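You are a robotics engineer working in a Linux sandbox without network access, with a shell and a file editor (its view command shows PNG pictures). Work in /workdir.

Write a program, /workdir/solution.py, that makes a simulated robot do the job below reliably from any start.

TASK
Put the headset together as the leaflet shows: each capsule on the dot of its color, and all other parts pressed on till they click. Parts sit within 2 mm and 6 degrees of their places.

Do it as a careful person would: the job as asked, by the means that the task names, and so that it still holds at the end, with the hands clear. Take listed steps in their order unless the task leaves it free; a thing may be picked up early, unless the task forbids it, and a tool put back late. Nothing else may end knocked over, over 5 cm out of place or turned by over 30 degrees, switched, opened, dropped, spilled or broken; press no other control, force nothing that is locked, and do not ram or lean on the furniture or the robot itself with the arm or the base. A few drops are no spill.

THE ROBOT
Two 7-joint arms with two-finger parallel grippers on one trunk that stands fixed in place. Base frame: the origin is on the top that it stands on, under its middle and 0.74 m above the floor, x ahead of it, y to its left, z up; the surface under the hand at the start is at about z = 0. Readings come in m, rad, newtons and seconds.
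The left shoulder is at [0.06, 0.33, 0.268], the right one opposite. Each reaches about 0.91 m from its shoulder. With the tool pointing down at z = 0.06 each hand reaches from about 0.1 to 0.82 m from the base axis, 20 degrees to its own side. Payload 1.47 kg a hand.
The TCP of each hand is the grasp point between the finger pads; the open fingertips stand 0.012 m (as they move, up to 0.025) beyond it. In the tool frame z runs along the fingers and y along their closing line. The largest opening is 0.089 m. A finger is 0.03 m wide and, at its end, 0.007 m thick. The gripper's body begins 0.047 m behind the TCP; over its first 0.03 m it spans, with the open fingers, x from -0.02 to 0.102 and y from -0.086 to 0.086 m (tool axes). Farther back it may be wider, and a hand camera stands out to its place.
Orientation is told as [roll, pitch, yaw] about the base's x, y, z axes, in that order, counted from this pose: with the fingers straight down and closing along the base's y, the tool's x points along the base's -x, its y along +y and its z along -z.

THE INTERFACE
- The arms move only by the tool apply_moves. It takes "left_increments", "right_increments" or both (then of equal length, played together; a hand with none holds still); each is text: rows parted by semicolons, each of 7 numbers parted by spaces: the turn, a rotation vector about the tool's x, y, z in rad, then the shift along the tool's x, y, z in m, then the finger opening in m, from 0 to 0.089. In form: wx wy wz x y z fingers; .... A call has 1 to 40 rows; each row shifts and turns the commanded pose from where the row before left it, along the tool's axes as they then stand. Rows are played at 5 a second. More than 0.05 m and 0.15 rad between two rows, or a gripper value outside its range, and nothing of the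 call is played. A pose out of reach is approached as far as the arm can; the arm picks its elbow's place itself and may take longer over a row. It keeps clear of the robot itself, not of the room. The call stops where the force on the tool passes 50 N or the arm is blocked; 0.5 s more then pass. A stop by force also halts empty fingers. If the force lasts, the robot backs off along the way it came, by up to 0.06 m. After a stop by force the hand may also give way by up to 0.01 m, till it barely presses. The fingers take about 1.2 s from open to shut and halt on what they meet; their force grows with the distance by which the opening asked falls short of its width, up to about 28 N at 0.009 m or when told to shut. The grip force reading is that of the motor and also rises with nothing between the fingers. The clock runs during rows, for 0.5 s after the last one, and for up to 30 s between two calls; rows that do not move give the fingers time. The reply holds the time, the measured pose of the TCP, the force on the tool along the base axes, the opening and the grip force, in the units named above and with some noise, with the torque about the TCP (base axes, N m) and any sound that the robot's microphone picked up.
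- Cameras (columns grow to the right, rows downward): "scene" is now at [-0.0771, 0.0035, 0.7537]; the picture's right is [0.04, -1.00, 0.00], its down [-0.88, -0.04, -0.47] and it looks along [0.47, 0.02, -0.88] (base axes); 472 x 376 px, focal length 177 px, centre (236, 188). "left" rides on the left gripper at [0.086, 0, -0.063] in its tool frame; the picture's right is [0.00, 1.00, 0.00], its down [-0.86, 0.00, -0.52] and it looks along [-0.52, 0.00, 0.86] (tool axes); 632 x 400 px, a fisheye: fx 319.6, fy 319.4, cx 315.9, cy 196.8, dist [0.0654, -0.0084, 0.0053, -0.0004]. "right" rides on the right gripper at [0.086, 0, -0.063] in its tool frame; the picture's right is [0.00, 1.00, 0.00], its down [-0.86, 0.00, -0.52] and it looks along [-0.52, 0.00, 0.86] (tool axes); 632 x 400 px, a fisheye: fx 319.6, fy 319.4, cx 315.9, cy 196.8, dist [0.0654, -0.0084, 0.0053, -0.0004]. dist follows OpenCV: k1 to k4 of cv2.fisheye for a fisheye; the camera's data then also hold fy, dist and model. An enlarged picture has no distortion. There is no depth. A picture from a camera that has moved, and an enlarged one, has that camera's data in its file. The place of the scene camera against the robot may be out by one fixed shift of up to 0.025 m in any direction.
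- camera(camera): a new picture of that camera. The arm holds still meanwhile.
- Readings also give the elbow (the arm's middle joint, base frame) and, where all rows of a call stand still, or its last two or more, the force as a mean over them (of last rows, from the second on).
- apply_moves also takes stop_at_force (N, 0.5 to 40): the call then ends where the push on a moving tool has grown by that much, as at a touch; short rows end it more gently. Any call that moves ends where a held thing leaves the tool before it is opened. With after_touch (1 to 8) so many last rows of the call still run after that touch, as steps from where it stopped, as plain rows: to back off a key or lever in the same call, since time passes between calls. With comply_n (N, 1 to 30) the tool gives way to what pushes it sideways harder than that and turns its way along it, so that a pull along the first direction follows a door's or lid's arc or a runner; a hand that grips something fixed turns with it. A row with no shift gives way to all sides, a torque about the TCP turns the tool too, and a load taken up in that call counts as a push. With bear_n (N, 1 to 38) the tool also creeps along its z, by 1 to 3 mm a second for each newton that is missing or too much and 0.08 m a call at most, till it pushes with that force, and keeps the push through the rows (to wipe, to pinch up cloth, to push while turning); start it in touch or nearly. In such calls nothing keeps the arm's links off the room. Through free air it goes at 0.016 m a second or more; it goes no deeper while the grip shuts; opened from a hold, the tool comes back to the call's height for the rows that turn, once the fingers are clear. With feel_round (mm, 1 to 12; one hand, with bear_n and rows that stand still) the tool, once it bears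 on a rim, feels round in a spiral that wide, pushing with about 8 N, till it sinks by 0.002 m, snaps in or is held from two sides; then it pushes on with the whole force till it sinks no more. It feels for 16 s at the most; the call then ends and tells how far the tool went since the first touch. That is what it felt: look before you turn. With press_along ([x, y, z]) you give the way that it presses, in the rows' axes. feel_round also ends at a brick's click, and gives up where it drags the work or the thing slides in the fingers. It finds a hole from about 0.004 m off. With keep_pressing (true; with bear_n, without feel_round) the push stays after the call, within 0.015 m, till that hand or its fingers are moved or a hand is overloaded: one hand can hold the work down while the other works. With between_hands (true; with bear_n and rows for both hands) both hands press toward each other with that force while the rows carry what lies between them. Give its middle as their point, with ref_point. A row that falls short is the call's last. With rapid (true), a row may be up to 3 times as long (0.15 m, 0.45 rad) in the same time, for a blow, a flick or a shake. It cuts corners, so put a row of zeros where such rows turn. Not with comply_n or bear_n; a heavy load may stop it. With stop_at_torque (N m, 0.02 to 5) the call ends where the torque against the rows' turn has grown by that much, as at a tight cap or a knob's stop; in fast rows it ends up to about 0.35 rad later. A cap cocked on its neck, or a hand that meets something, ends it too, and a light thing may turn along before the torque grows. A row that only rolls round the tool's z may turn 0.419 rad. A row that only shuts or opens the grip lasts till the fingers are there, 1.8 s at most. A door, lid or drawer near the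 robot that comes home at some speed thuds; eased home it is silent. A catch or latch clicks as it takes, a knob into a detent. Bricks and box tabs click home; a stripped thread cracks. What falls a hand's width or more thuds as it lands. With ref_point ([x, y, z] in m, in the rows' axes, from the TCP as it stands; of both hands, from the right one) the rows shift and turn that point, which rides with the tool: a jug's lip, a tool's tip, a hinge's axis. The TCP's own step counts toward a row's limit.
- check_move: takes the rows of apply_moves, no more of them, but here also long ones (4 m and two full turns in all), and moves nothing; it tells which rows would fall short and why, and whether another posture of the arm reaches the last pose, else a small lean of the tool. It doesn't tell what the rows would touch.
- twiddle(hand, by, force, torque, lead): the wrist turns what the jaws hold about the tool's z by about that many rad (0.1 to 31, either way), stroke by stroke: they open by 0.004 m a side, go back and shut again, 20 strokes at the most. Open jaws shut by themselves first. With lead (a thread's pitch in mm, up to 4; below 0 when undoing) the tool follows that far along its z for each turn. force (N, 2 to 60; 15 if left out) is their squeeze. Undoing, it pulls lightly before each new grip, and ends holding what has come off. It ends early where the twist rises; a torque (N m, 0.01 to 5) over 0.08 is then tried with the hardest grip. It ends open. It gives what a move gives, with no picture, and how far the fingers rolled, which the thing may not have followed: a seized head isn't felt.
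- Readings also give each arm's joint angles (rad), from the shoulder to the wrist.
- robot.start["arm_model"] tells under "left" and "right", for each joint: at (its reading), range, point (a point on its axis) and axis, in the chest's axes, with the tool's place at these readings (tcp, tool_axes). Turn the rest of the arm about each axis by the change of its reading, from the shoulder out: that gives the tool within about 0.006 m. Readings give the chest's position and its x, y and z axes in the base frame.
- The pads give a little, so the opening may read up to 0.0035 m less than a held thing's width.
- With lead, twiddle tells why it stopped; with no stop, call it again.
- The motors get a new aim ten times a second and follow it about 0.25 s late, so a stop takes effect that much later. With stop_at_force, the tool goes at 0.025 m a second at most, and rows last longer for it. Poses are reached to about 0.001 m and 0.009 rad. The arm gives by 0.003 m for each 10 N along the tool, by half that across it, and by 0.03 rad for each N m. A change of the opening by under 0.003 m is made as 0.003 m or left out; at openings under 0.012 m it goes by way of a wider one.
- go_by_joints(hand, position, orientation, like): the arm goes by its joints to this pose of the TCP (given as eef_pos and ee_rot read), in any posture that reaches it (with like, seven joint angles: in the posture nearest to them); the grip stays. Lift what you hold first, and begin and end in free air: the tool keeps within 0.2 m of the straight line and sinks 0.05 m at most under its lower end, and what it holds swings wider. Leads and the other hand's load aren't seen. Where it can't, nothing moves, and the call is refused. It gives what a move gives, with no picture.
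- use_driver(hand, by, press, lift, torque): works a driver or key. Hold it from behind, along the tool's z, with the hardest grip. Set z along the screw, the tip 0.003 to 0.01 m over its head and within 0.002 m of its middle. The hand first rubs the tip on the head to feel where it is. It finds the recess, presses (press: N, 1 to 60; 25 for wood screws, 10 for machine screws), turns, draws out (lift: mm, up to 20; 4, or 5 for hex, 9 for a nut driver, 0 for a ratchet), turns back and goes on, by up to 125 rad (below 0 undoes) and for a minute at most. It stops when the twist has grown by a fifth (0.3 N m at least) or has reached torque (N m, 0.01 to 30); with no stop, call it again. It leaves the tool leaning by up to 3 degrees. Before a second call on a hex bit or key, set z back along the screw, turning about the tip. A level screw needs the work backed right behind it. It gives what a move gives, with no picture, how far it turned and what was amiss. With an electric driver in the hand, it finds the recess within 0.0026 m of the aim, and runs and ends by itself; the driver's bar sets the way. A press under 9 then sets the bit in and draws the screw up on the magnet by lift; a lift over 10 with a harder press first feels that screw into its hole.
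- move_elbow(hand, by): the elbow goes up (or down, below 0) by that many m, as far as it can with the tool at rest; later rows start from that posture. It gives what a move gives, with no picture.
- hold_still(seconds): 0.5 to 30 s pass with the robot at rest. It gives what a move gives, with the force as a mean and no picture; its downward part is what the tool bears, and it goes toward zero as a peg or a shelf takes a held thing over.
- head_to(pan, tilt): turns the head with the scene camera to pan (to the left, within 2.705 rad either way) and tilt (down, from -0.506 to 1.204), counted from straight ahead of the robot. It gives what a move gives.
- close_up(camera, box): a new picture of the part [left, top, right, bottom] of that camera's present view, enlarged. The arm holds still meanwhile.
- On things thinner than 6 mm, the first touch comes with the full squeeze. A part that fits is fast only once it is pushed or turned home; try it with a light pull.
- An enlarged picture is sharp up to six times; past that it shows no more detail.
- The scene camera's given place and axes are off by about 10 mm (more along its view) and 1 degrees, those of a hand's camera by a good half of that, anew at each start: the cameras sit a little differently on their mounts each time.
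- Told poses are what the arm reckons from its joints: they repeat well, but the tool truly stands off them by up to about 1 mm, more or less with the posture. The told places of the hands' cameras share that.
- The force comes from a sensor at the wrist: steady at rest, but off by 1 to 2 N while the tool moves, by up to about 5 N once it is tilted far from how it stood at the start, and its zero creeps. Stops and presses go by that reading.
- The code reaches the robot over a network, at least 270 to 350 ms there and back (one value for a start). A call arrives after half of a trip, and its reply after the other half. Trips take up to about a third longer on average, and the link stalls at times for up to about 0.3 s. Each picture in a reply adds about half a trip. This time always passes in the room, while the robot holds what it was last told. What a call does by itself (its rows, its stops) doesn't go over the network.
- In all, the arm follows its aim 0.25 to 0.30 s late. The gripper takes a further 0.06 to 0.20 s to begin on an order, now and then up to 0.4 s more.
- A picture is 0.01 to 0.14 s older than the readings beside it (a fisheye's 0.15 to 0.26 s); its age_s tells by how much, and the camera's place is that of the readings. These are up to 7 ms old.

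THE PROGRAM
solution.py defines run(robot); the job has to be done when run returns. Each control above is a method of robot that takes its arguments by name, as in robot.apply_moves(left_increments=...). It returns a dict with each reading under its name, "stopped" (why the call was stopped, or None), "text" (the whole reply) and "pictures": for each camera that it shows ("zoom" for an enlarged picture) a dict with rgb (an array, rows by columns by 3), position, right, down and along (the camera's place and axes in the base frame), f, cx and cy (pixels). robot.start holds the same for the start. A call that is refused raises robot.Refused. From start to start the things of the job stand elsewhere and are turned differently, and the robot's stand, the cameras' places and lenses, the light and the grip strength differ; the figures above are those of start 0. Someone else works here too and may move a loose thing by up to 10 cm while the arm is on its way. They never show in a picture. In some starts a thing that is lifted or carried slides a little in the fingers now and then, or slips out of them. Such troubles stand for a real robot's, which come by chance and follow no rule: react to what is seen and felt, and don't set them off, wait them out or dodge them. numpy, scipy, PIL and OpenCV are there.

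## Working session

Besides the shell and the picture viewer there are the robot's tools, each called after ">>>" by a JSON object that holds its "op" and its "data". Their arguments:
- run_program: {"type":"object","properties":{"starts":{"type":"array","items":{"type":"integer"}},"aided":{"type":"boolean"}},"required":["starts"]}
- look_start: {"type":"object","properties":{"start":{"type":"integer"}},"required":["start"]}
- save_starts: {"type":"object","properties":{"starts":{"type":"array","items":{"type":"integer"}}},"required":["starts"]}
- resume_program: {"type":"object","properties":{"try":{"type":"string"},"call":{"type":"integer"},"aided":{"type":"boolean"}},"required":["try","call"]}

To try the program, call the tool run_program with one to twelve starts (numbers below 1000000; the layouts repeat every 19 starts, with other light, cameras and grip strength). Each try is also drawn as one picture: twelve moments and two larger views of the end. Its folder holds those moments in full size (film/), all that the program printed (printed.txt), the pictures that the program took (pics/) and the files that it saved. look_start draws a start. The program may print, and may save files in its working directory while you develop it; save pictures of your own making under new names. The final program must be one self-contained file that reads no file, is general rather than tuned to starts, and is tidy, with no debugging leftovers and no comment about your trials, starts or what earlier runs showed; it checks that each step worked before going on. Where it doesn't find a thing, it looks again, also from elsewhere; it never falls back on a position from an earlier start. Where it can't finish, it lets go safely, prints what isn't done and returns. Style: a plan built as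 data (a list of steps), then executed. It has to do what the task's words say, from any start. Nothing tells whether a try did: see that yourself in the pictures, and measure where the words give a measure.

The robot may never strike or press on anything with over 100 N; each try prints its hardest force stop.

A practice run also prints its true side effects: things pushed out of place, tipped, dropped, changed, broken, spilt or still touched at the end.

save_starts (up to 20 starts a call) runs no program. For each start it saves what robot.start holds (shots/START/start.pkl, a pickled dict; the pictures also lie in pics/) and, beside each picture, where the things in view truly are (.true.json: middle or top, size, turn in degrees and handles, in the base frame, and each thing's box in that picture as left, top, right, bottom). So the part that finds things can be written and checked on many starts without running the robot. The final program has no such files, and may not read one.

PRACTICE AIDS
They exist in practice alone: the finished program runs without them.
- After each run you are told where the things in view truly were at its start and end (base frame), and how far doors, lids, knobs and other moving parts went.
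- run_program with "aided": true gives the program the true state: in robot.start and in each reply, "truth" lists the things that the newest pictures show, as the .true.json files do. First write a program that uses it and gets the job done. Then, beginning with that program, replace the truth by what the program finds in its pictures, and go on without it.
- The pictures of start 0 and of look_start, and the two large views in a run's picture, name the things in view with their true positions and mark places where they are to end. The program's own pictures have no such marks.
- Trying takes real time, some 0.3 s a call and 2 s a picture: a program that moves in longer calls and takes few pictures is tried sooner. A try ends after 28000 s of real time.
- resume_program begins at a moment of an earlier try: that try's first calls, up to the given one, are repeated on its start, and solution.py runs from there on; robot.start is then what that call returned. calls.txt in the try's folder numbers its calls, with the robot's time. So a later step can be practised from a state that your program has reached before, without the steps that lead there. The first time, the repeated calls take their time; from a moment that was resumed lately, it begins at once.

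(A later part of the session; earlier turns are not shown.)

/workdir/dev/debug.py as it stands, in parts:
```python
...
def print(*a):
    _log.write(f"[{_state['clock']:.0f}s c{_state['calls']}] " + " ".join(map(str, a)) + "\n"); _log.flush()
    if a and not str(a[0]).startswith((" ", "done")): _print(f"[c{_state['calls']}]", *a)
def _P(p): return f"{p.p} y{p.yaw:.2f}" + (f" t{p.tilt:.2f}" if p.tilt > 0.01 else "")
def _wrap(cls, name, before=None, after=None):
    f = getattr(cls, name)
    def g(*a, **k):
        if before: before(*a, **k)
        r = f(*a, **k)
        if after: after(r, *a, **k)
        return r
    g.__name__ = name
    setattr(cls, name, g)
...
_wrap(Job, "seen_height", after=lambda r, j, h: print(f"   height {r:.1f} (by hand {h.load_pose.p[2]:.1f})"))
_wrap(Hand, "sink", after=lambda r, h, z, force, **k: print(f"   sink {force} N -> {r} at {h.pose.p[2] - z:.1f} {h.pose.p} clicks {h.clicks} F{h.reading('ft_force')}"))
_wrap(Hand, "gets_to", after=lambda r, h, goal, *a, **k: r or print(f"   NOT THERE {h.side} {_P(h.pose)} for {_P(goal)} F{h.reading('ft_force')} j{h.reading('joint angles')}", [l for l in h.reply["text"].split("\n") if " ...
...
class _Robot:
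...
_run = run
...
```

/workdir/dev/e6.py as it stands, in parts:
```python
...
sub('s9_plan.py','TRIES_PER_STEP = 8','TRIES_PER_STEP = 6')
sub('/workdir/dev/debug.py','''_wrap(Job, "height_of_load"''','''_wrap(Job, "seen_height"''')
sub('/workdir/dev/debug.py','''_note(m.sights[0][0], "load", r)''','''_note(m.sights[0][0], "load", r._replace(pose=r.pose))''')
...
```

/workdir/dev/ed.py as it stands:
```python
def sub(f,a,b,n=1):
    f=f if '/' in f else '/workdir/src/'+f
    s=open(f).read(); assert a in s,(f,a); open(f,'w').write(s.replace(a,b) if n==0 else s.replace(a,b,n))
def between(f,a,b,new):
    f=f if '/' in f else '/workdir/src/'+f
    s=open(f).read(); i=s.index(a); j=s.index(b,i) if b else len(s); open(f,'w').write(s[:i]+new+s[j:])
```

>>> {"op": "run_program", "data": {"starts": [39,75,60,42,44,45,46,49,51,58,67,69]}}

```text
start 39: the program crashed; ended at 117 s after 42 calls; force stops 0; side effects: none; picture: runs/039_start39/film.png
truly, at the start (base frame, m): headset frame middle [0.277, 0.321, 0.009], turned -36.0 degrees; blue speaker capsule middle [0.139, 0.021, 0.009], turned -130.0 degrees; red speaker capsule middle [0.542, 0.321, 0.009], turned 3.0 degrees; speaker grille middle [0.486, 0.367, 0.008], turned 60.0 degrees; ear cushion middle [0.345, 0.619, 0.008], turned 86.0 degrees; speaker grille middle [0.403, 0.089, 0.008], turned 59.0 degrees; ear cushion middle [0.267, -0.056, 0.008], turned -79.0 degrees; microphone boom middle [0.584, 0.413, 0.012], turned -40.0 degrees; headset leaflet middle [0.513, -0.059, 0.133], turned -138.0 degrees
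truly, at the end (base frame, m): headset frame middle [0.277, 0.321, 0.009], turned -36.0 degrees; blue speaker capsule middle [0.139, 0.021, 0.009], turned -130.0 degrees; red speaker capsule middle [0.542, 0.321, 0.009], turned 3.0 degrees; speaker grille middle [0.486, 0.367, 0.008], turned 60.0 degrees; ear cushion middle [0.345, 0.619, 0.008], turned 86.0 degrees; speaker grille middle [0.403, 0.089, 0.008], turned 59.0 degrees; ear cushion middle [0.267, -0.056, 0.008], turned -79.0 degrees; microphone boom middle [0.584, 0.413, 0.012], turned -40.0 degrees; foam windscreen middle [0.038, 0.229, 0.012], turned -171.0 degrees; headset leaflet middle [0.513, -0.059, 0.133], turned -138.0 degrees
Traceback (most recent call last):
  File "solution.py", line 1907, in run
    t = _time.time(); _run(_Robot(robot)); print(f"end: {_state['clock']:.0f} s, {_state['view'] + 1} pictures, real {_time.time() - t:.0f} s, cpu {_time.process_time():.0f}")
                      ~~~~^^^^^^^^^^^^^^^
  File "solution.py", line 1817, in run
    step.action(job, step)
    ~~~~~~~~~~~^^^^^^^^^^^
  File "solution.py", line 1480, in lay_out_frame
    self.shift(self.frame)
    ~~~~~~~~~~^^^^^^^^^^^^
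  File "solution.py", line 1841, in g
    r = f(*a, **k)
  File "solution.py", line 1581, in shift
    self.put_down(self.pick(thing, lambda at: bench.ways(way.hand, way.grip, thing, at, posts)), pose)
                  ~~~~~~~~~^^^^^^^^^^^^^^^^^^^^^^^^^^^^^^^^^^^^^^^^^^^^^^^^^^^^^^^^^^^^^^^^^^^^
  File "solution.py", line 1841, in g
    r = f(*a, **k)
  File "solution.py", line 1612, in pick
    hand.descend(way.goal)
    ~~~~~~~~~~~~^^^^^^^^^^
  File "solution.py", line 985, in descend
    if not self.gets_down_to(goal.p[2], 5, stride=4):
           ~~~~~~~~~~~~~~~~~^^^^^^^^^^^^^^^^^^^^^^^^
  File "solution.py", line 980, in gets_down_to
    return any(not self.sink(height, force, stride) or self.pose.p[2] < height + 1.5 for _ in range(2))
  File "solution.py", line 980, in <genexpr>
    return any(not self.sink(height, force, stride) or self.pose.p[2] < height + 1.5 for _ in range(2))
                   ~~~~~~~~~^^^^^^^^^^^^^^^^^^^^^^^
  File "solution.py", line 1842, in g
    if after: after(r, *a, **k)
              ~~~~~^^^^^^^^^^^^
TypeError: <lambda>() takes 4 positional arguments but 5 were given

start 75: the program crashed; ended at 83 s after 29 calls; force stops 0; side effects: none; picture: runs/039_start75/film.png
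truly, at the start (base frame, m): headset frame middle [0.234, -0.341, 0.009], turned -180.0 degrees; blue speaker capsule middle [0.227, -0.187, 0.009], turned 58.0 degrees; red speaker capsule middle [0.196, 0.109, 0.009], turned 177.0 degrees; speaker grille middle [0.379, 0.078, 0.008], turned 104.0 degrees; ear cushion middle [0.525, 0.128, 0.008], turned -10.0 degrees; speaker grille middle [0.275, -0.044, 0.008], turned -6.0 degrees; ear cushion middle [0.377, -0.308, 0.008], turned 58.0 degrees; microphone boom middle [0.073, 0.141, 0.012], turned -74.0 degrees; foam windscreen middle [0.347, -0.477, 0.012], turned -3.0 degrees; headset leaflet middle [0.586, -0.178, 0.133], turned -90.0 degrees
truly, at the end (base frame, m): headset frame middle [0.234, -0.341, 0.009], turned -180.0 degrees; blue speaker capsule middle [0.227, -0.187, 0.009], turned 58.0 degrees; red speaker capsule middle [0.196, 0.109, 0.009], turned 177.0 degrees; speaker grille middle [0.379, 0.078, 0.008], turned 104.0 degrees; ear cushion middle [0.525, 0.128, 0.008], turned -10.0 degrees; speaker grille middle [0.275, -0.044, 0.008], turned -6.0 degrees; ear cushion middle [0.377, -0.308, 0.008], turned 58.0 degrees; microphone boom middle [0.073, 0.141, 0.012], turned -74.0 degrees; foam windscreen middle [0.347, -0.477, 0.012], turned -3.0 degrees; headset leaflet middle [0.586, -0.178, 0.133], turned -90.0 degrees
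Traceback (most recent call last):
  File "solution.py", line 1907, in run
    t = _time.time(); _run(_Robot(robot)); print(f"end: {_state['clock']:.0f} s, {_state['view'] + 1} pictures, real {_time.time() - t:.0f} s, cpu {_time.process_time():.0f}")
                      ~~~~^^^^^^^^^^^^^^^
  File "solution.py", line 1817, in run
    step.action(job, step)
    ~~~~~~~~~~~^^^^^^^^^^^
  File "solution.py", line 1480, in lay_out_frame
    self.shift(self.frame)
    ~~~~~~~~~~^^^^^^^^^^^^
  File "solution.py", line 1841, in g
    r = f(*a, **k)
  File "solution.py", line 1581, in shift
    self.put_down(self.pick(thing, lambda at: bench.ways(way.hand, way.grip, thing, at, posts)), pose)
                  ~~~~~~~~~^^^^^^^^^^^^^^^^^^^^^^^^^^^^^^^^^^^^^^^^^^^^^^^^^^^^^^^^^^^^^^^^^^^^
  File "solution.py", line 1841, in g
    r = f(*a, **k)
  File "solution.py", line 1612, in pick
    hand.descend(way.goal)
    ~~~~~~~~~~~~^^^^^^^^^^
  File "solution.py", line 985, in descend
    if not self.gets_down_to(goal.p[2], 5, stride=4):
           ~~~~~~~~~~~~~~~~~^^^^^^^^^^^^^^^^^^^^^^^^
  File "solution.py", line 980, in gets_down_to
    return any(not self.sink(height, force, stride) or self.pose.p[2] < height + 1.5 for _ in range(2))
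  File "solution.py", line 980, in <genexpr>
    return any(not self.sink(height, force, stride) or self.pose.p[2] < height + 1.5 for _ in range(2))
                   ~~~~~~~~~^^^^^^^^^^^^^^^^^^^^^^^
  File "solution.py", line 1842, in g
    if after: after(r, *a, **k)
              ~~~~~^^^^^^^^^^^^
TypeError: <lambda>() takes 4 positional arguments but 5 were given

start 60: the program crashed; ended at 268 s after 126 calls; force stops 0; side effects: none; picture: runs/039_start60/film.png
truly, at the start (base frame, m): headset frame middle [0.394, -0.029, 0.009], turned 177.0 degrees; blue speaker capsule middle [0.243, -0.061, 0.009], turned -1.0 degrees; red speaker capsule middle [0.219, 0.272, 0.009], turned 56.0 degrees; speaker grille middle [0.418, 0.154, 0.008], turned 132.0 degrees; ear cushion middle [0.126, -0.008, 0.008], turned 176.0 degrees; speaker grille middle [0.258, -0.118, 0.008], turned -92.0 degrees; ear cushion middle [0.389, -0.417, 0.008], turned 177.0 degrees; microphone boom middle [0.351, 0.258, 0.012], turned -7.0 degrees; foam windscreen middle [0.306, -0.26, 0.012], turned -50.0 degrees; headset leaflet middle [0.651, 0.045, 0.133], turned -94.0 degrees
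truly, at the end (base frame, m): headset frame middle [0.394, -0.029, 0.009], turned 177.0 degrees; blue speaker capsule middle [0.243, -0.061, 0.009], turned -1.0 degrees; red speaker capsule middle [0.219, 0.272, 0.009], turned 56.0 degrees; speaker grille middle [0.418, 0.154, 0.008], turned 132.0 degrees; ear cushion middle [0.126, -0.008, 0.008], turned 176.0 degrees; speaker grille middle [0.258, -0.118, 0.008], turned -92.0 degrees; ear cushion middle [0.389, -0.417, 0.008], turned 177.0 degrees; microphone boom middle [0.351, 0.258, 0.012], turned -7.0 degrees; foam windscreen middle [0.306, -0.26, 0.012], turned -50.0 degrees; headset leaflet middle [0.651, 0.045, 0.133], turned -94.0 degrees
[c101] setback at lay out frame: not found: cushion
Traceback (most recent call last):
  File "solution.py", line 1907, in run
    t = _time.time(); _run(_Robot(robot)); print(f"end: {_state['clock']:.0f} s, {_state['view'] + 1} pictures, real {_time.time() - t:.0f} s, cpu {_time.process_time():.0f}")
                      ~~~~^^^^^^^^^^^^^^^
  File "solution.py", line 1817, in run
    step.action(job, step)
    ~~~~~~~~~~~^^^^^^^^^^^
  File "solution.py", line 1484, in mount
    self.place(self.fetch(step), step)
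               ~~~~~~~~~~^^^^^^
  File "solution.py", line 1565, in fetch
    return self.pick(part, picks)
           ~~~~~~~~~^^^^^^^^^^^^^
  File "solution.py", line 1841, in g
    r = f(*a, **k)
  File "solution.py", line 1612, in pick
    hand.descend(way.goal)
    ~~~~~~~~~~~~^^^^^^^^^^
  File "solution.py", line 985, in descend
    if not self.gets_down_to(goal.p[2], 5, stride=4):
           ~~~~~~~~~~~~~~~~~^^^^^^^^^^^^^^^^^^^^^^^^
  File "solution.py", line 980, in gets_down_to
    return any(not self.sink(height, force, stride) or self.pose.p[2] < height + 1.5 for _ in range(2))
  File "solution.py", line 980, in <genexpr>
    return any(not self.sink(height, force, stride) or self.pose.p[2] < height + 1.5 for _ in range(2))
                   ~~~~~~~~~^^^^^^^^^^^^^^^^^^^^^^^
  File "solution.py", line 1842, in g
    if after: after(r, *a, **k)
              ~~~~~^^^^^^^^^^^^
TypeError: <lambda>() takes 4 positional arguments but 5 were given

start 42: the program crashed; ended at 154 s after 78 calls; force stops 0; side effects: none; picture: runs/039_start42/film.png
truly, at the start (base frame, m): headset frame middle [0.312, -0.055, 0.009], turned -111.0 degrees; blue speaker capsule middle [0.15, -0.015, 0.009], turned 159.0 degrees; red speaker capsule middle [0.162, 0.098, 0.009], turned -12.0 degrees; speaker grille middle [0.172, 0.246, 0.008], turned -122.0 degrees; ear cushion middle [0.28, 0.222, 0.008], turned 121.0 degrees; speaker grille middle [0.272, -0.292, 0.008], turned 119.0 degrees; ear cushion middle [0.111, -0.231, 0.008], turned -60.0 degrees; microphone boom middle [0.189, 0.399, 0.012], turned 94.0 degrees; foam windscreen middle [0.061, -0.062, 0.012], turned 153.0 degrees; headset leaflet middle [0.552, 0.015, 0.133], turned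 -89.0 degrees
truly, at the end (base frame, m): headset frame middle [0.312, -0.055, 0.009], turned -111.0 degrees; blue speaker capsule middle [0.15, -0.015, 0.009], turned 159.0 degrees; red speaker capsule middle [0.162, 0.098, 0.009], turned -12.0 degrees; speaker grille middle [0.172, 0.246, 0.008], turned -122.0 degrees; ear cushion middle [0.28, 0.222, 0.008], turned 121.0 degrees; speaker grille middle [0.272, -0.292, 0.008], turned 119.0 degrees; ear cushion middle [0.111, -0.231, 0.008], turned -60.0 degrees; microphone boom middle [0.189, 0.399, 0.012], turned 94.0 degrees; foam windscreen middle [0.061, -0.062, 0.012], turned 153.0 degrees; headset leaflet middle [0.552, 0.015, 0.133], turned -89.0 degrees
Traceback (most recent call last):
  File "solution.py", line 1907, in run
    t = _time.time(); _run(_Robot(robot)); print(f"end: {_state['clock']:.0f} s, {_state['view'] + 1} pictures, real {_time.time() - t:.0f} s, cpu {_time.process_time():.0f}")
                      ~~~~^^^^^^^^^^^^^^^
  File "solution.py", line 1817, in run
    step.action(job, step)
    ~~~~~~~~~~~^^^^^^^^^^^
  File "solution.py", line 1484, in mount
    self.place(self.fetch(step), step)
               ~~~~~~~~~~^^^^^^
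  File "solution.py", line 1565, in fetch
    return self.pick(part, picks)
           ~~~~~~~~~^^^^^^^^^^^^^
  File "solution.py", line 1841, in g
    r = f(*a, **k)
  File "solution.py", line 1612, in pick
    hand.descend(way.goal)
    ~~~~~~~~~~~~^^^^^^^^^^
  File "solution.py", line 985, in descend
    if not self.gets_down_to(goal.p[2], 5, stride=4):
           ~~~~~~~~~~~~~~~~~^^^^^^^^^^^^^^^^^^^^^^^^
  File "solution.py", line 980, in gets_down_to
    return any(not self.sink(height, force, stride) or self.pose.p[2] < height + 1.5 for _ in range(2))
  File "solution.py", line 980, in <genexpr>
    return any(not self.sink(height, force, stride) or self.pose.p[2] < height + 1.5 for _ in range(2))
                   ~~~~~~~~~^^^^^^^^^^^^^^^^^^^^^^^
  File "solution.py", line 1842, in g
    if after: after(r, *a, **k)
              ~~~~~^^^^^^^^^^^^
TypeError: <lambda>() takes 4 positional arguments but 5 were given

start 44: the program crashed; ended at 100 s after 45 calls; force stops 0; side effects: none; picture: runs/039_start44/film.png
truly, at the start (base frame, m): headset frame middle [0.42, 0.169, 0.009], turned -97.0 degrees; blue speaker capsule middle [0.253, -0.053, 0.009], turned -53.0 degrees; red speaker capsule middle [0.237, 0.002, 0.009], turned 96.0 degrees; speaker grille middle [0.519, 0.416, 0.008], turned -55.0 degrees; ear cushion middle [0.461, 0.317, 0.008], turned 158.0 degrees; speaker grille middle [0.398, -0.069, 0.008], turned -54.0 degrees; ear cushion middle [0.43, -0.296, 0.008], turned 151.0 degrees; microphone boom middle [0.211, 0.239, 0.012], turned 37.0 degrees; foam windscreen middle [0.206, -0.12, 0.012], turned 127.0 degrees; headset leaflet middle [0.653, 0.059, 0.133], turned -88.0 degrees
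truly, at the end (base frame, m): headset frame middle [0.42, 0.169, 0.009], turned -97.0 degrees; blue speaker capsule middle [0.253, -0.053, 0.009], turned -53.0 degrees; red speaker capsule middle [0.237, 0.002, 0.009], turned 96.0 degrees; speaker grille middle [0.519, 0.416, 0.008], turned -55.0 degrees; ear cushion middle [0.461, 0.317, 0.008], turned 158.0 degrees; speaker grille middle [0.398, -0.069, 0.008], turned -54.0 degrees; ear cushion middle [0.43, -0.296, 0.008], turned 151.0 degrees; microphone boom middle [0.211, 0.239, 0.012], turned 37.0 degrees; foam windscreen middle [0.206, -0.12, 0.012], turned 127.0 degrees; headset leaflet middle [0.653, 0.059, 0.133], turned -88.0 degrees
Traceback (most recent call last):
  File "solution.py", line 1907, in run
    t = _time.time(); _run(_Robot(robot)); print(f"end: {_state['clock']:.0f} s, {_state['view'] + 1} pictures, real {_time.time() - t:.0f} s, cpu {_time.process_time():.0f}")
                      ~~~~^^^^^^^^^^^^^^^
  File "solution.py", line 1817, in run
    step.action(job, step)
    ~~~~~~~~~~~^^^^^^^^^^^
  File "solution.py", line 1484, in mount
    self.place(self.fetch(step), step)
               ~~~~~~~~~~^^^^^^
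  File "solution.py", line 1565, in fetch
    return self.pick(part, picks)
           ~~~~~~~~~^^^^^^^^^^^^^
  File "solution.py", line 1841, in g
    r = f(*a, **k)
  File "solution.py", line 1612, in pick
    hand.descend(way.goal)
    ~~~~~~~~~~~~^^^^^^^^^^
  File "solution.py", line 985, in descend
    if not self.gets_down_to(goal.p[2], 5, stride=4):
           ~~~~~~~~~~~~~~~~~^^^^^^^^^^^^^^^^^^^^^^^^
  File "solution.py", line 980, in gets_down_to
    return any(not self.sink(height, force, stride) or self.pose.p[2] < height + 1.5 for _ in range(2))
  File "solution.py", line 980, in <genexpr>
    return any(not self.sink(height, force, stride) or self.pose.p[2] < height + 1.5 for _ in range(2))
                   ~~~~~~~~~^^^^^^^^^^^^^^^^^^^^^^^
  File "solution.py", line 1842, in g
    if after: after(r, *a, **k)
              ~~~~~^^^^^^^^^^^^
TypeError: <lambda>() takes 4 positional arguments but 5 were given

start 45: the program crashed; ended at 116 s after 58 calls; force stops 0; side effects: none; picture: runs/039_start45/film.png
truly, at the start (base frame, m): headset frame middle [0.372, -0.001, 0.009], turned -166.0 degrees; blue speaker capsule middle [0.182, 0.049, 0.009], turned -129.0 degrees; red speaker capsule middle [0.366, 0.23, 0.009], turned 49.0 degrees; speaker grille middle [0.209, -0.02, 0.008], turned -176.0 degrees; ear cushion middle [0.146, 0.13, 0.008], turned 35.0 degrees; speaker grille middle [0.427, -0.317, 0.008], turned -2.0 degrees; ear cushion middle [0.317, -0.223, 0.008], turned -80.0 degrees; microphone boom middle [0.267, 0.337, 0.012], turned -36.0 degrees; foam windscreen middle [0.388, -0.17, 0.012], turned 106.0 degrees; headset leaflet middle [0.664, -0.013, 0.133], turned -90.0 degrees
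truly, at the end (base frame, m): headset frame middle [0.372, -0.001, 0.009], turned -166.0 degrees; blue speaker capsule middle [0.182, 0.049, 0.009], turned -129.0 degrees; red speaker capsule middle [0.366, 0.23, 0.009], turned 49.0 degrees; speaker grille middle [0.209, -0.02, 0.008], turned -176.0 degrees; ear cushion middle [0.146, 0.13, 0.008], turned 35.0 degrees; speaker grille middle [0.427, -0.317, 0.008], turned -2.0 degrees; ear cushion middle [0.317, -0.223, 0.008], turned -80.0 degrees; microphone boom middle [0.267, 0.337, 0.012], turned -36.0 degrees; foam windscreen middle [0.388, -0.17, 0.012], turned 106.0 degrees; headset leaflet middle [0.664, -0.013, 0.133], turned -90.0 degrees
Traceback (most recent call last):
  File "solution.py", line 1907, in run
    t = _time.time(); _run(_Robot(robot)); print(f"end: {_state['clock']:.0f} s, {_state['view'] + 1} pictures, real {_time.time() - t:.0f} s, cpu {_time.process_time():.0f}")
                      ~~~~^^^^^^^^^^^^^^^
  File "solution.py", line 1817, in run
    step.action(job, step)
    ~~~~~~~~~~~^^^^^^^^^^^
  File "solution.py", line 1484, in mount
    self.place(self.fetch(step), step)
               ~~~~~~~~~~^^^^^^
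  File "solution.py", line 1565, in fetch
    return self.pick(part, picks)
           ~~~~~~~~~^^^^^^^^^^^^^
  File "solution.py", line 1841, in g
    r = f(*a, **k)
  File "solution.py", line 1612, in pick
    hand.descend(way.goal)
    ~~~~~~~~~~~~^^^^^^^^^^
  File "solution.py", line 985, in descend
    if not self.gets_down_to(goal.p[2], 5, stride=4):
           ~~~~~~~~~~~~~~~~~^^^^^^^^^^^^^^^^^^^^^^^^
  File "solution.py", line 980, in gets_down_to
    return any(not self.sink(height, force, stride) or self.pose.p[2] < height + 1.5 for _ in range(2))
  File "solution.py", line 980, in <genexpr>
    return any(not self.sink(height, force, stride) or self.pose.p[2] < height + 1.5 for _ in range(2))
                   ~~~~~~~~~^^^^^^^^^^^^^^^^^^^^^^^
  File "solution.py", line 1842, in g
    if after: after(r, *a, **k)
              ~~~~~^^^^^^^^^^^^
TypeError: <lambda>() takes 4 positional arguments but 5 were given

start 46: the program crashed; ended at 147 s after 61 calls; force stops 0; side effects: none; picture: runs/039_start46/film.png
truly, at the start (base frame, m): headset frame middle [0.265, 0.044, 0.009], turned -75.0 degrees; blue speaker capsule middle [0.195, -0.246, 0.009], turned 93.0 degrees; red speaker capsule middle [0.312, 0.307, 0.009], turned 100.0 degrees; speaker grille middle [0.236, 0.211, 0.008], turned 5.0 degrees; ear cushion middle [0.028, 0.213, 0.008], turned 150.0 degrees; speaker grille middle [0.177, -0.11, 0.008], turned 155.0 degrees; ear cushion middle [0.313, -0.249, 0.008], turned -12.0 degrees; microphone boom middle [0.357, 0.403, 0.012], turned 35.0 degrees; foam windscreen middle [0.363, -0.328, 0.012], turned -39.0 degrees; headset leaflet middle [0.541, 0.016, 0.133], turned -94.0 degrees
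truly, at the end (base frame, m): headset frame middle [0.265, 0.044, 0.009], turned -75.0 degrees; blue speaker capsule middle [0.195, -0.246, 0.009], turned 93.0 degrees; red speaker capsule middle [0.312, 0.307, 0.009], turned 100.0 degrees; speaker grille middle [0.236, 0.211, 0.008], turned 5.0 degrees; ear cushion middle [0.028, 0.213, 0.008], turned 150.0 degrees; speaker grille middle [0.177, -0.11, 0.008], turned 155.0 degrees; ear cushion middle [0.313, -0.249, 0.008], turned -12.0 degrees; microphone boom middle [0.357, 0.403, 0.012], turned 35.0 degrees; foam windscreen middle [0.363, -0.328, 0.012], turned -39.0 degrees; headset leaflet middle [0.541, 0.016, 0.133], turned -94.0 degrees
Traceback (most recent call last):
  File "solution.py", line 1907, in run
    t = _time.time(); _run(_Robot(robot)); print(f"end: {_state['clock']:.0f} s, {_state['view'] + 1} pictures, real {_time.time() - t:.0f} s, cpu {_time.process_time():.0f}")
                      ~~~~^^^^^^^^^^^^^^^
  File "solution.py", line 1817, in run
    step.action(job, step)
    ~~~~~~~~~~~^^^^^^^^^^^
  File "solution.py", line 1484, in mount
    self.place(self.fetch(step), step)
               ~~~~~~~~~~^^^^^^
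  File "solution.py", line 1564, in fetch
    self.shift(part, lambda pose: cheapest(picks(pose)))
    ~~~~~~~~~~^^^^^^^^^^^^^^^^^^^^^^^^^^^^^^^^^^^^^^^^^^
  File "solution.py", line 1841, in g
    r = f(*a, **k)
  File "solution.py", line 1581, in shift
    self.put_down(self.pick(thing, lambda at: bench.ways(way.hand, way.grip, thing, at, posts)), pose)
                  ~~~~~~~~~^^^^^^^^^^^^^^^^^^^^^^^^^^^^^^^^^^^^^^^^^^^^^^^^^^^^^^^^^^^^^^^^^^^^
  File "solution.py", line 1841, in g
    r = f(*a, **k)
  File "solution.py", line 1612, in pick
    hand.descend(way.goal)
    ~~~~~~~~~~~~^^^^^^^^^^
  File "solution.py", line 985, in descend
    if not self.gets_down_to(goal.p[2], 5, stride=4):
           ~~~~~~~~~~~~~~~~~^^^^^^^^^^^^^^^^^^^^^^^^
  File "solution.py", line 980, in gets_down_to
    return any(not self.sink(height, force, stride) or self.pose.p[2] < height + 1.5 for _ in range(2))
  File "solution.py", line 980, in <genexpr>
    return any(not self.sink(height, force, stride) or self.pose.p[2] < height + 1.5 for _ in range(2))
                   ~~~~~~~~~^^^^^^^^^^^^^^^^^^^^^^^
  File "solution.py", line 1842, in g
    if after: after(r, *a, **k)
              ~~~~~^^^^^^^^^^^^
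TypeError: <lambda>() takes 4 positional arguments but 5 were given

start 49: the program crashed; ended at 58 s after 21 calls; force stops 0; side effects: none; picture: runs/039_start49/film.png
truly, at the start (base frame, m): headset frame middle [0.395, 0.13, 0.009], turned 10.0 degrees; blue speaker capsule middle [0.213, -0.015, 0.009], turned -90.0 degrees; red speaker capsule middle [0.22, 0.141, 0.009], turned 34.0 degrees; speaker grille middle [0.231, 0.08, 0.008], turned 84.0 degrees; ear cushion middle [0.481, 0.365, 0.008], turned -76.0 degrees; speaker grille middle [0.324, -0.1, 0.008], turned -15.0 degrees; ear cushion middle [0.437, -0.153, 0.008], turned 164.0 degrees; microphone boom middle [0.196, 0.303, 0.012], turned -23.0 degrees; foam windscreen middle [0.462, -0.036, 0.012], turned 21.0 degrees; headset leaflet middle [0.639, 0.153, 0.133], turned -92.0 degrees
truly, at the end (base frame, m): headset frame middle [0.395, 0.13, 0.009], turned 10.0 degrees; blue speaker capsule middle [0.213, -0.015, 0.009], turned -90.0 degrees; red speaker capsule middle [0.22, 0.141, 0.009], turned 34.0 degrees; speaker grille middle [0.231, 0.08, 0.008], turned 84.0 degrees; ear cushion middle [0.481, 0.365, 0.008], turned -76.0 degrees; speaker grille middle [0.324, -0.1, 0.008], turned -15.0 degrees; ear cushion middle [0.437, -0.153, 0.008], turned 164.0 degrees; microphone boom middle [0.196, 0.303, 0.012], turned -23.0 degrees; foam windscreen middle [0.462, -0.036, 0.012], turned 21.0 degrees; headset leaflet middle [0.639, 0.153, 0.133], turned -92.0 degrees
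Traceback (most recent call last):
  File "solution.py", line 1907, in run
    t = _time.time(); _run(_Robot(robot)); print(f"end: {_state['clock']:.0f} s, {_state['view'] + 1} pictures, real {_time.time() - t:.0f} s, cpu {_time.process_time():.0f}")
                      ~~~~^^^^^^^^^^^^^^^
  File "solution.py", line 1817, in run
    step.action(job, step)
    ~~~~~~~~~~~^^^^^^^^^^^
  File "solution.py", line 1484, in mount
    self.place(self.fetch(step), step)
               ~~~~~~~~~~^^^^^^
  File "solution.py", line 1565, in fetch
    return self.pick(part, picks)
           ~~~~~~~~~^^^^^^^^^^^^^
  File "solution.py", line 1841, in g
    r = f(*a, **k)
  File "solution.py", line 1612, in pick
    hand.descend(way.goal)
    ~~~~~~~~~~~~^^^^^^^^^^
  File "solution.py", line 985, in descend
    if not self.gets_down_to(goal.p[2], 5, stride=4):
           ~~~~~~~~~~~~~~~~~^^^^^^^^^^^^^^^^^^^^^^^^
  File "solution.py", line 980, in gets_down_to
    return any(not self.sink(height, force, stride) or self.pose.p[2] < height + 1.5 for _ in range(2))
  File "solution.py", line 980, in <genexpr>
    return any(not self.sink(height, force, stride) or self.pose.p[2] < height + 1.5 for _ in range(2))
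                   ~~~~~~~~~^^^^^^^^^^^^^^^^^^^^^^^
  File "solution.py", line 1842, in g
    if after: after(r, *a, **k)
              ~~~~~^^^^^^^^^^^^
TypeError: <lambda>() takes 4 positional arguments but 5 were given

start 51: the program crashed; ended at 58 s after 22 calls; force stops 0; side effects: none; picture: runs/039_start51/film.png
truly, at the start (base frame, m): headset frame middle [0.381, -0.042, 0.009], turned -97.0 degrees; blue speaker capsule middle [0.441, -0.341, 0.009], turned 85.0 degrees; red speaker capsule middle [0.208, 0.022, 0.009], turned -32.0 degrees; speaker grille middle [0.38, -0.191, 0.008], turned -116.0 degrees; ear cushion middle [0.408, 0.205, 0.008], turned 57.0 degrees; speaker grille middle [0.323, -0.354, 0.008], turned 126.0 degrees; ear cushion middle [0.183, -0.055, 0.008], turned -95.0 degrees; microphone boom middle [0.146, 0.194, 0.012], turned 76.0 degrees; foam windscreen middle [0.471, -0.218, 0.012], turned -136.0 degrees; headset leaflet middle [0.64, -0.185, 0.133], turned -89.0 degrees
truly, at the end (base frame, m): headset frame middle [0.381, -0.042, 0.009], turned -97.0 degrees; blue speaker capsule middle [0.441, -0.341, 0.009], turned 85.0 degrees; red speaker capsule middle [0.208, 0.022, 0.009], turned -32.0 degrees; speaker grille middle [0.38, -0.191, 0.008], turned -116.0 degrees; ear cushion middle [0.408, 0.205, 0.008], turned 57.0 degrees; speaker grille middle [0.323, -0.354, 0.008], turned 126.0 degrees; ear cushion middle [0.183, -0.055, 0.008], turned -95.0 degrees; microphone boom middle [0.146, 0.194, 0.012], turned 76.0 degrees; foam windscreen middle [0.471, -0.218, 0.012], turned -136.0 degrees; headset leaflet middle [0.64, -0.185, 0.133], turned -89.0 degrees
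Traceback (most recent call last):
  File "solution.py", line 1907, in run
    t = _time.time(); _run(_Robot(robot)); print(f"end: {_state['clock']:.0f} s, {_state['view'] + 1} pictures, real {_time.time() - t:.0f} s, cpu {_time.process_time():.0f}")
                      ~~~~^^^^^^^^^^^^^^^
  File "solution.py", line 1817, in run
    step.action(job, step)
    ~~~~~~~~~~~^^^^^^^^^^^
  File "solution.py", line 1484, in mount
    self.place(self.fetch(step), step)
               ~~~~~~~~~~^^^^^^
  File "solution.py", line 1565, in fetch
    return self.pick(part, picks)
           ~~~~~~~~~^^^^^^^^^^^^^
  File "solution.py", line 1841, in g
    r = f(*a, **k)
  File "solution.py", line 1612, in pick
    hand.descend(way.goal)
    ~~~~~~~~~~~~^^^^^^^^^^
  File "solution.py", line 985, in descend
    if not self.gets_down_to(goal.p[2], 5, stride=4):
           ~~~~~~~~~~~~~~~~~^^^^^^^^^^^^^^^^^^^^^^^^
  File "solution.py", line 980, in gets_down_to
    return any(not self.sink(height, force, stride) or self.pose.p[2] < height + 1.5 for _ in range(2))
  File "solution.py", line 980, in <genexpr>
    return any(not self.sink(height, force, stride) or self.pose.p[2] < height + 1.5 for _ in range(2))
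                   ~~~~~~~~~^^^^^^^^^^^^^^^^^^^^^^^
  File "solution.py", line 1842, in g
    if after: after(r, *a, **k)
              ~~~~~^^^^^^^^^^^^
TypeError: <lambda>() takes 4 positional arguments but 5 were given

start 58: the program crashed; ended at 327 s after 139 calls; force stops 0; side effects: none; picture: runs/039_start58/film.png
truly, at the start (base frame, m): headset frame middle [0.277, 0.321, 0.009], turned -36.0 degrees; blue speaker capsule middle [0.139, 0.021, 0.009], turned -130.0 degrees; red speaker capsule middle [0.542, 0.321, 0.009], turned 3.0 degrees; speaker grille middle [0.486, 0.367, 0.008], turned 60.0 degrees; ear cushion middle [0.345, 0.619, 0.008], turned 86.0 degrees; speaker grille middle [0.403, 0.089, 0.008], turned 59.0 degrees; ear cushion middle [0.267, -0.056, 0.008], turned -79.0 degrees; microphone boom middle [0.584, 0.413, 0.012], turned -40.0 degrees; foam windscreen middle [0.038, 0.229, 0.012], turned -171.0 degrees; headset leaflet middle [0.512, -0.054, 0.133], turned -138.0 degrees
truly, at the end (base frame, m): headset frame middle [0.216, 0.326, 0.009], turned -36.0 degrees; blue speaker capsule middle [0.139, 0.021, 0.009], turned -130.0 degrees; red speaker capsule middle [0.542, 0.321, 0.009], turned 3.0 degrees; speaker grille middle [0.486, 0.367, 0.008], turned 60.0 degrees; ear cushion middle [0.345, 0.619, 0.008], turned 86.0 degrees; speaker grille middle [0.403, 0.089, 0.008], turned 59.0 degrees; ear cushion middle [0.267, -0.056, 0.008], turned -79.0 degrees; microphone boom middle [0.584, 0.413, 0.012], turned -40.0 degrees; foam windscreen middle [0.038, 0.229, 0.012], turned -171.0 degrees; headset leaflet middle [0.512, -0.054, 0.133], turned -138.0 degrees
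[c27] setback at lay out frame: the frame is not where it was
[c119] setback at lay out frame: not found: frame
Traceback (most recent call last):
  File "solution.py", line 1907, in run
    t = _time.time(); _run(_Robot(robot)); print(f"end: {_state['clock']:.0f} s, {_state['view'] + 1} pictures, real {_time.time() - t:.0f} s, cpu {_time.process_time():.0f}")
                      ~~~~^^^^^^^^^^^^^^^
  File "solution.py", line 1817, in run
    step.action(job, step)
    ~~~~~~~~~~~^^^^^^^^^^^
  File "solution.py", line 1480, in lay_out_frame
    self.shift(self.frame)
    ~~~~~~~~~~^^^^^^^^^^^^
  File "solution.py", line 1841, in g
    r = f(*a, **k)
  File "solution.py", line 1581, in shift
    self.put_down(self.pick(thing, lambda at: bench.ways(way.hand, way.grip, thing, at, posts)), pose)
                  ~~~~~~~~~^^^^^^^^^^^^^^^^^^^^^^^^^^^^^^^^^^^^^^^^^^^^^^^^^^^^^^^^^^^^^^^^^^^^
  File "solution.py", line 1841, in g
    r = f(*a, **k)
  File "solution.py", line 1612, in pick
    hand.descend(way.goal)
    ~~~~~~~~~~~~^^^^^^^^^^
  File "solution.py", line 985, in descend
    if not self.gets_down_to(goal.p[2], 5, stride=4):
           ~~~~~~~~~~~~~~~~~^^^^^^^^^^^^^^^^^^^^^^^^
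  File "solution.py", line 980, in gets_down_to
    return any(not self.sink(height, force, stride) or self.pose.p[2] < height + 1.5 for _ in range(2))
  File "solution.py", line 980, in <genexpr>
    return any(not self.sink(height, force, stride) or self.pose.p[2] < height + 1.5 for _ in range(2))
                   ~~~~~~~~~^^^^^^^^^^^^^^^^^^^^^^^
  File "solution.py", line 1842, in g
    if after: after(r, *a, **k)
              ~~~~~^^^^^^^^^^^^
TypeError: <lambda>() takes 4 positional arguments but 5 were given

start 67: the program crashed; ended at 193 s after 91 calls; force stops 0; side effects: none; picture: runs/039_start67/film.png
truly, at the start (base frame, m): headset frame middle [0.236, -0.052, 0.009], turned -166.0 degrees; blue speaker capsule middle [-0.009, -0.25, 0.009], turned -30.0 degrees; red speaker capsule middle [0.31, 0.122, 0.009], turned 125.0 degrees; speaker grille middle [0.212, 0.155, 0.008], turned 62.0 degrees; ear cushion middle [0.353, 0.285, 0.008], turned -152.0 degrees; speaker grille middle [0.41, -0.417, 0.008], turned -101.0 degrees; ear cushion middle [0.343, -0.247, 0.008], turned 43.0 degrees; microphone boom middle [0.03, 0.186, 0.012], turned 63.0 degrees; foam windscreen middle [0.145, -0.229, 0.012], turned 173.0 degrees; headset leaflet middle [0.543, -0.036, 0.133], turned -87.0 degrees
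truly, at the end (base frame, m): headset frame middle [0.236, -0.052, 0.009], turned -166.0 degrees; blue speaker capsule middle [-0.009, -0.25, 0.009], turned -30.0 degrees; red speaker capsule middle [0.31, 0.122, 0.009], turned 125.0 degrees; speaker grille middle [0.212, 0.155, 0.008], turned 62.0 degrees; ear cushion middle [0.353, 0.285, 0.008], turned -152.0 degrees; speaker grille middle [0.41, -0.417, 0.008], turned -101.0 degrees; ear cushion middle [0.343, -0.247, 0.008], turned 43.0 degrees; microphone boom middle [0.03, 0.186, 0.012], turned 63.0 degrees; foam windscreen middle [0.145, -0.229, 0.012], turned 173.0 degrees
Traceback (most recent call last):
  File "solution.py", line 1907, in run
    t = _time.time(); _run(_Robot(robot)); print(f"end: {_state['clock']:.0f} s, {_state['view'] + 1} pictures, real {_time.time() - t:.0f} s, cpu {_time.process_time():.0f}")
                      ~~~~^^^^^^^^^^^^^^^
  File "solution.py", line 1817, in run
    step.action(job, step)
    ~~~~~~~~~~~^^^^^^^^^^^
  File "solution.py", line 1484, in mount
    self.place(self.fetch(step), step)
               ~~~~~~~~~~^^^^^^
  File "solution.py", line 1564, in fetch
    self.shift(part, lambda pose: cheapest(picks(pose)))
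    ~~~~~~~~~~^^^^^^^^^^^^^^^^^^^^^^^^^^^^^^^^^^^^^^^^^^
  File "solution.py", line 1841, in g
    r = f(*a, **k)
  File "solution.py", line 1581, in shift
    self.put_down(self.pick(thing, lambda at: bench.ways(way.hand, way.grip, thing, at, posts)), pose)
                  ~~~~~~~~~^^^^^^^^^^^^^^^^^^^^^^^^^^^^^^^^^^^^^^^^^^^^^^^^^^^^^^^^^^^^^^^^^^^^
  File "solution.py", line 1841, in g
    r = f(*a, **k)
  File "solution.py", line 1612, in pick
    hand.descend(way.goal)
    ~~~~~~~~~~~~^^^^^^^^^^
  File "solution.py", line 985, in descend
    if not self.gets_down_to(goal.p[2], 5, stride=4):
           ~~~~~~~~~~~~~~~~~^^^^^^^^^^^^^^^^^^^^^^^^
  File "solution.py", line 980, in gets_down_to
    return any(not self.sink(height, force, stride) or self.pose.p[2] < height + 1.5 for _ in range(2))
  File "solution.py", line 980, in <genexpr>
    return any(not self.sink(height, force, stride) or self.pose.p[2] < height + 1.5 for _ in range(2))
                   ~~~~~~~~~^^^^^^^^^^^^^^^^^^^^^^^
  File "solution.py", line 1842, in g
    if after: after(r, *a, **k)
              ~~~~~^^^^^^^^^^^^
TypeError: <lambda>() takes 4 positional arguments but 5 were given

start 69: the program crashed; ended at 91 s after 36 calls; force stops 0; side effects: none; picture: runs/039_start69/film.png
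truly, at the start (base frame, m): headset frame middle [0.444, 0.52, 0.009], turned -20.0 degrees; blue speaker capsule middle [0.225, 0.145, 0.009], turned 177.0 degrees; red speaker capsule middle [0.267, 0.334, 0.009], turned -56.0 degrees; speaker grille middle [0.245, 0.264, 0.008], turned 93.0 degrees; ear cushion middle [0.638, 0.272, 0.008], turned -30.0 degrees; speaker grille middle [0.483, 0.224, 0.008], turned -23.0 degrees; ear cushion middle [0.321, 0.225, 0.008], turned 126.0 degrees; microphone boom middle [0.559, 0.339, 0.012], turned 50.0 degrees; foam windscreen middle [0.134, 0.014, 0.012], turned 127.0 degrees; headset leaflet middle [0.5, -0.071, 0.133], turned -125.0 degrees
truly, at the end (base frame, m): headset frame middle [0.444, 0.52, 0.009], turned -20.0 degrees; blue speaker capsule middle [0.225, 0.145, 0.009], turned 177.0 degrees; red speaker capsule middle [0.267, 0.334, 0.009], turned -56.0 degrees; speaker grille middle [0.245, 0.264, 0.008], turned 93.0 degrees; ear cushion middle [0.638, 0.272, 0.008], turned -30.0 degrees; speaker grille middle [0.483, 0.224, 0.008], turned -23.0 degrees; ear cushion middle [0.321, 0.225, 0.008], turned 126.0 degrees; microphone boom middle [0.559, 0.339, 0.012], turned 50.0 degrees; foam windscreen middle [0.134, 0.014, 0.012], turned 127.0 degrees; headset leaflet middle [0.5, -0.071, 0.133], turned -125.0 degrees
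Traceback (most recent call last):
  File "solution.py", line 1907, in run
    t = _time.time(); _run(_Robot(robot)); print(f"end: {_state['clock']:.0f} s, {_state['view'] + 1} pictures, real {_time.time() - t:.0f} s, cpu {_time.process_time():.0f}")
                      ~~~~^^^^^^^^^^^^^^^
  File "solution.py", line 1817, in run
    step.action(job, step)
    ~~~~~~~~~~~^^^^^^^^^^^
  File "solution.py", line 1484, in mount
    self.place(self.fetch(step), step)
               ~~~~~~~~~~^^^^^^
  File "solution.py", line 1565, in fetch
    return self.pick(part, picks)
           ~~~~~~~~~^^^^^^^^^^^^^
  File "solution.py", line 1841, in g
    r = f(*a, **k)
  File "solution.py", line 1612, in pick
    hand.descend(way.goal)
    ~~~~~~~~~~~~^^^^^^^^^^
  File "solution.py", line 985, in descend
    if not self.gets_down_to(goal.p[2], 5, stride=4):
           ~~~~~~~~~~~~~~~~~^^^^^^^^^^^^^^^^^^^^^^^^
  File "solution.py", line 980, in gets_down_to
    return any(not self.sink(height, force, stride) or self.pose.p[2] < height + 1.5 for _ in range(2))
  File "solution.py", line 980, in <genexpr>
    return any(not self.sink(height, force, stride) or self.pose.p[2] < height + 1.5 for _ in range(2))
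                   ~~~~~~~~~^^^^^^^^^^^^^^^^^^^^^^^
  File "solution.py", line 1842, in g
    if after: after(r, *a, **k)
              ~~~~~^^^^^^^^^^^^
TypeError: <lambda>() takes 4 positional arguments but 5 were given
```

```bash
cd /workdir/dev; cat > /tmp/e11.py <<'EOF'
from ed import *
D='/workdir/dev/debug.py'
sub(D,'''        if before: before(*a, **k)
        r = f(*a, **k)
        if after: after(r, *a, **k)
''','''        if before: _safe(before, *a, **k)
        r = f(*a, **k)
        if after: _safe(after, r, *a, **k)
''')
sub(D,'def _wrap(','''def _safe(f, *a, **k):
    try: f(*a, **k)
    except Exception as e: print("  hook failed", repr(e))
def _wrap(''')
sub(D,'lambda r, h, z, force, **k:','lambda r, h, z, force, *a, **k:')
sub(D,'    t = _time.time(); _run(_Robot(robot)); print(','''    import traceback
    t = _time.time()
    try: _run(_Robot(robot))
    except Exception as e: print(" " + traceback.format_exc()); print("CRASH", repr(e))
    print(''')
EOF
PYTHONPATH=. python3 /tmp/e11.py; cd ../runs; for s in 60 58; do echo == $s; grep -E "picture|found|lost|setback|kept (cush|frame)" 039_start$s/log.txt | cut -c1-100 | awk '/picture/{printf "\n%s", $0; next}{$1="";$2="";printf " |%s",$0}' | sed 's/ open.*[0-9] |/ |/' | cut -c1-170; done; grep -c picture 039*/log.txt | sed 's/.*start//' | tr '\n' ' '
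```

```text
== 60

[3s c3]    picture 0 left [384.6  74.  320.9] y0.00 open 39.6
[7s c6]    picture 1 right [ 400.  -287.   261.3] y0.00 open 40.0
[32s c14]    picture 2 left [ 315.7 -110.7  299.2] y0.50 t0.20 |  found foam q0.87/98 [ 306.9 -257.9 -0. ] y-0.00
[48s c18]    picture 3 left [255.2  -7.1 300.4] y0.49 t0.55 |  kept cushion q0.80/179 [126.6 -6.5 -0. ] y0.00
[60s c22]    picture 4 right [ 427.3 -462.9  300.2] y1.99 t0.21 |  found grille q0.52/196 [ 383.9 -417.8 -0. ] y0.00
[69s c26]    picture 5 left [266.6 156.5 300.8] y0.84 t0.19 |  found boom q0.59/446 [330.1 299.5 0. ] y-0.12
[87s c34]    picture 6 left [ 148.9 -171.8  300.6] y0.15 t0.54 |  kept cushion q0.79/171 [127.5 -7. -0. ] y0.00
[108s c46]    picture 7 right [ 570.5 -331.1  299.9] y-3.14 t0.54 |  lost grille |  found cushion q0.72/172 [ 390. -415.1 -0. ] y-0.00
[114s c50]    picture 8 right [ 359.1 -579.9  299.6] y2.45 t0.54 open 88.8
[120s c54]    picture 9 right [ 194.8 -564.6  300.1] y2.09 t0.20 |  kept cushion q0.79/164 [ 389.3 -417.2 -0. ] y-0.00
[128s c58]    picture 10 right [ 571.1 -329.2  300.2] y2.34 t0.53 open 88.8
[135s c62]    picture 11 right [ 451.3 -657.   300.5] y2.45 t0.54 |  kept cushion q0.48/165 [ 392.2 -418.9 -0. ] y-0.00
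[142s c66]    picture 12 right [ 128.2 -714.6  300.2] y1.74 t0.54 open 88.8
[151s c73]    picture 13 right [-146.7 -503.8  299.4] y0.70 t0.20 open 88.8
[168s c87]    picture 14 right [ 313.6 -238.2  300. ] y-2.80 t0.21 |  lost cushion |  kept cushion q0.79/168 [ 389.3 -415.8 -0. ] y-0.00
[176s c91]    picture 15 left [194.8  97.1 300. ] y0.49 t0.54 |  found grille q0.52/194 [130.9 -8.7 0. ] y-0.00
[193s c101]    picture 16 right [195.4 -96.2 300.6] y-2.09 t0.20 |  setback at lay out frame: not found: cushion
[198s c105]    picture 17 right [255.3   7.4 299.7] y-2.09 t0.20 |  found cushion q0.79/171 [125.4 -7.3 0. ] y2.83
[226s c110]    picture 18 right [149.2  16.6  98.9] y-2.36 t0.26 open 88.8
[243s c119]    picture 19 left [134.  -40.6  98.8] y1.83 t0.26 open 88.8
[262s c124]    picture 20 left [242.1 -61.2  80.2] y2.09 open 41.6
== 58

[3s c3]    picture 0 left [411.6 492.7 251.1] y0.00 open 40.1
[7s c6]    picture 1 right [462.7   4.1 343.2] y0.00 open 39.4
[25s c11]    picture 2 left [330.1 329.6 300.5] y-1.53 t0.20 |  found boom q0.71/357 [588. 462.1 -0. ] y-0.70
[48s c18]    picture 3 left [267.9 156.6 300. ] y-2.24 t0.20 |  found foam q0.81/98 [ 41.1 229.2 -0. ] y0.00
[57s c22]    picture 4 left [570.3 331.2 299.7] y-1.55 t0.53 |  found cushion q0.76/164 [345.3 621.3 -0. ] y0.00
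[81s c27]    picture 5 left [341.  393.4  73.1] y2.52 |  setback at lay out frame: the frame is not where it was
[88s c32]    picture 6 left [314.  238.  300.1] y1.99 t0.21 open 88.7
[98s c36]    picture 7 left [266.6 156.8 299.2] y0.85 t0.54 |  kept cushion q0.86/170 [264.8 -56. -0. ] y-0.00
[113s c44]    picture 8 left [196.  564.  299.6] y2.58 t0.54 |  kept cushion q0.86/172 [346.3 617.4 -0. ] y-0.00
[124s c48]    picture 9 left [569.9 330.9 300.1] y1.54 t0.20 open 88.7
[145s c57]    picture 10 left [-147.1  503.9  300.1] y-0.70 t0.20 open 88.7
[158s c65]    picture 11 right [195.5 -96.1 299.9] y-0.50 t0.54 |  kept cushion q0.79/175 [265.4 -55.8 -0. ] y0.00
[189s c84]    picture 12 left [195.   96.2 300.4] y2.09 t0.20 |  kept cushion q0.88/161 [268.7 -57.8 -0. ] y0.00
[202s c90]    picture 13 left [426.8 197.2 300.1] y-2.69 t0.54 open 88.7
[212s c94]    picture 14 left [358.3 580.2 300.1] y-0.84 t0.54 |  kept cushion q0.87/150 [344. 621.9 -0. ] y0.00
[224s c98]    picture 15 left [106.8 595.7 300.3] y-0.15 t0.54 open 88.7
[234s c102]    picture 16 left [449.3 657.5 298.9] y-0.84 t0.20 |  kept cushion q0.75/172 [344.3 620.6 -0. ] y0.00
[243s c106]    picture 17 right [195.3 -96.1 300.1] y-2.10 t0.20 |  kept cushion q0.83/154 [266.8 -55.4 -0. ] y0.00
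[253s c111]    picture 18 right [149.1 171.7 299.4] y-1.74 t0.20 open 88.7
[270s c119]    picture 19 left [-147.9  503.1  299.8] y0.90 t0.54 |  setback at lay out frame: not found: frame
[280s c123]    picture 20 right [315.1 111.9 299. ] y-1.29 t0.54 |  kept cushion q0.86/166 [266.7 -54.4 -0. ] y0.00
[320s c137]    picture 21 left [307.4 329.5  72.4] y1.44 open 20.7
39/log.txt:9 42/log.txt:14 44/log.txt:7 45/log.txt:10 46/log.txt:10 49/log.txt:5 51/log.txt:5 58/log.txt:22 60/log.txt:21 67/log.txt:15 69/log.txt:7 75/log.txt:6 
```

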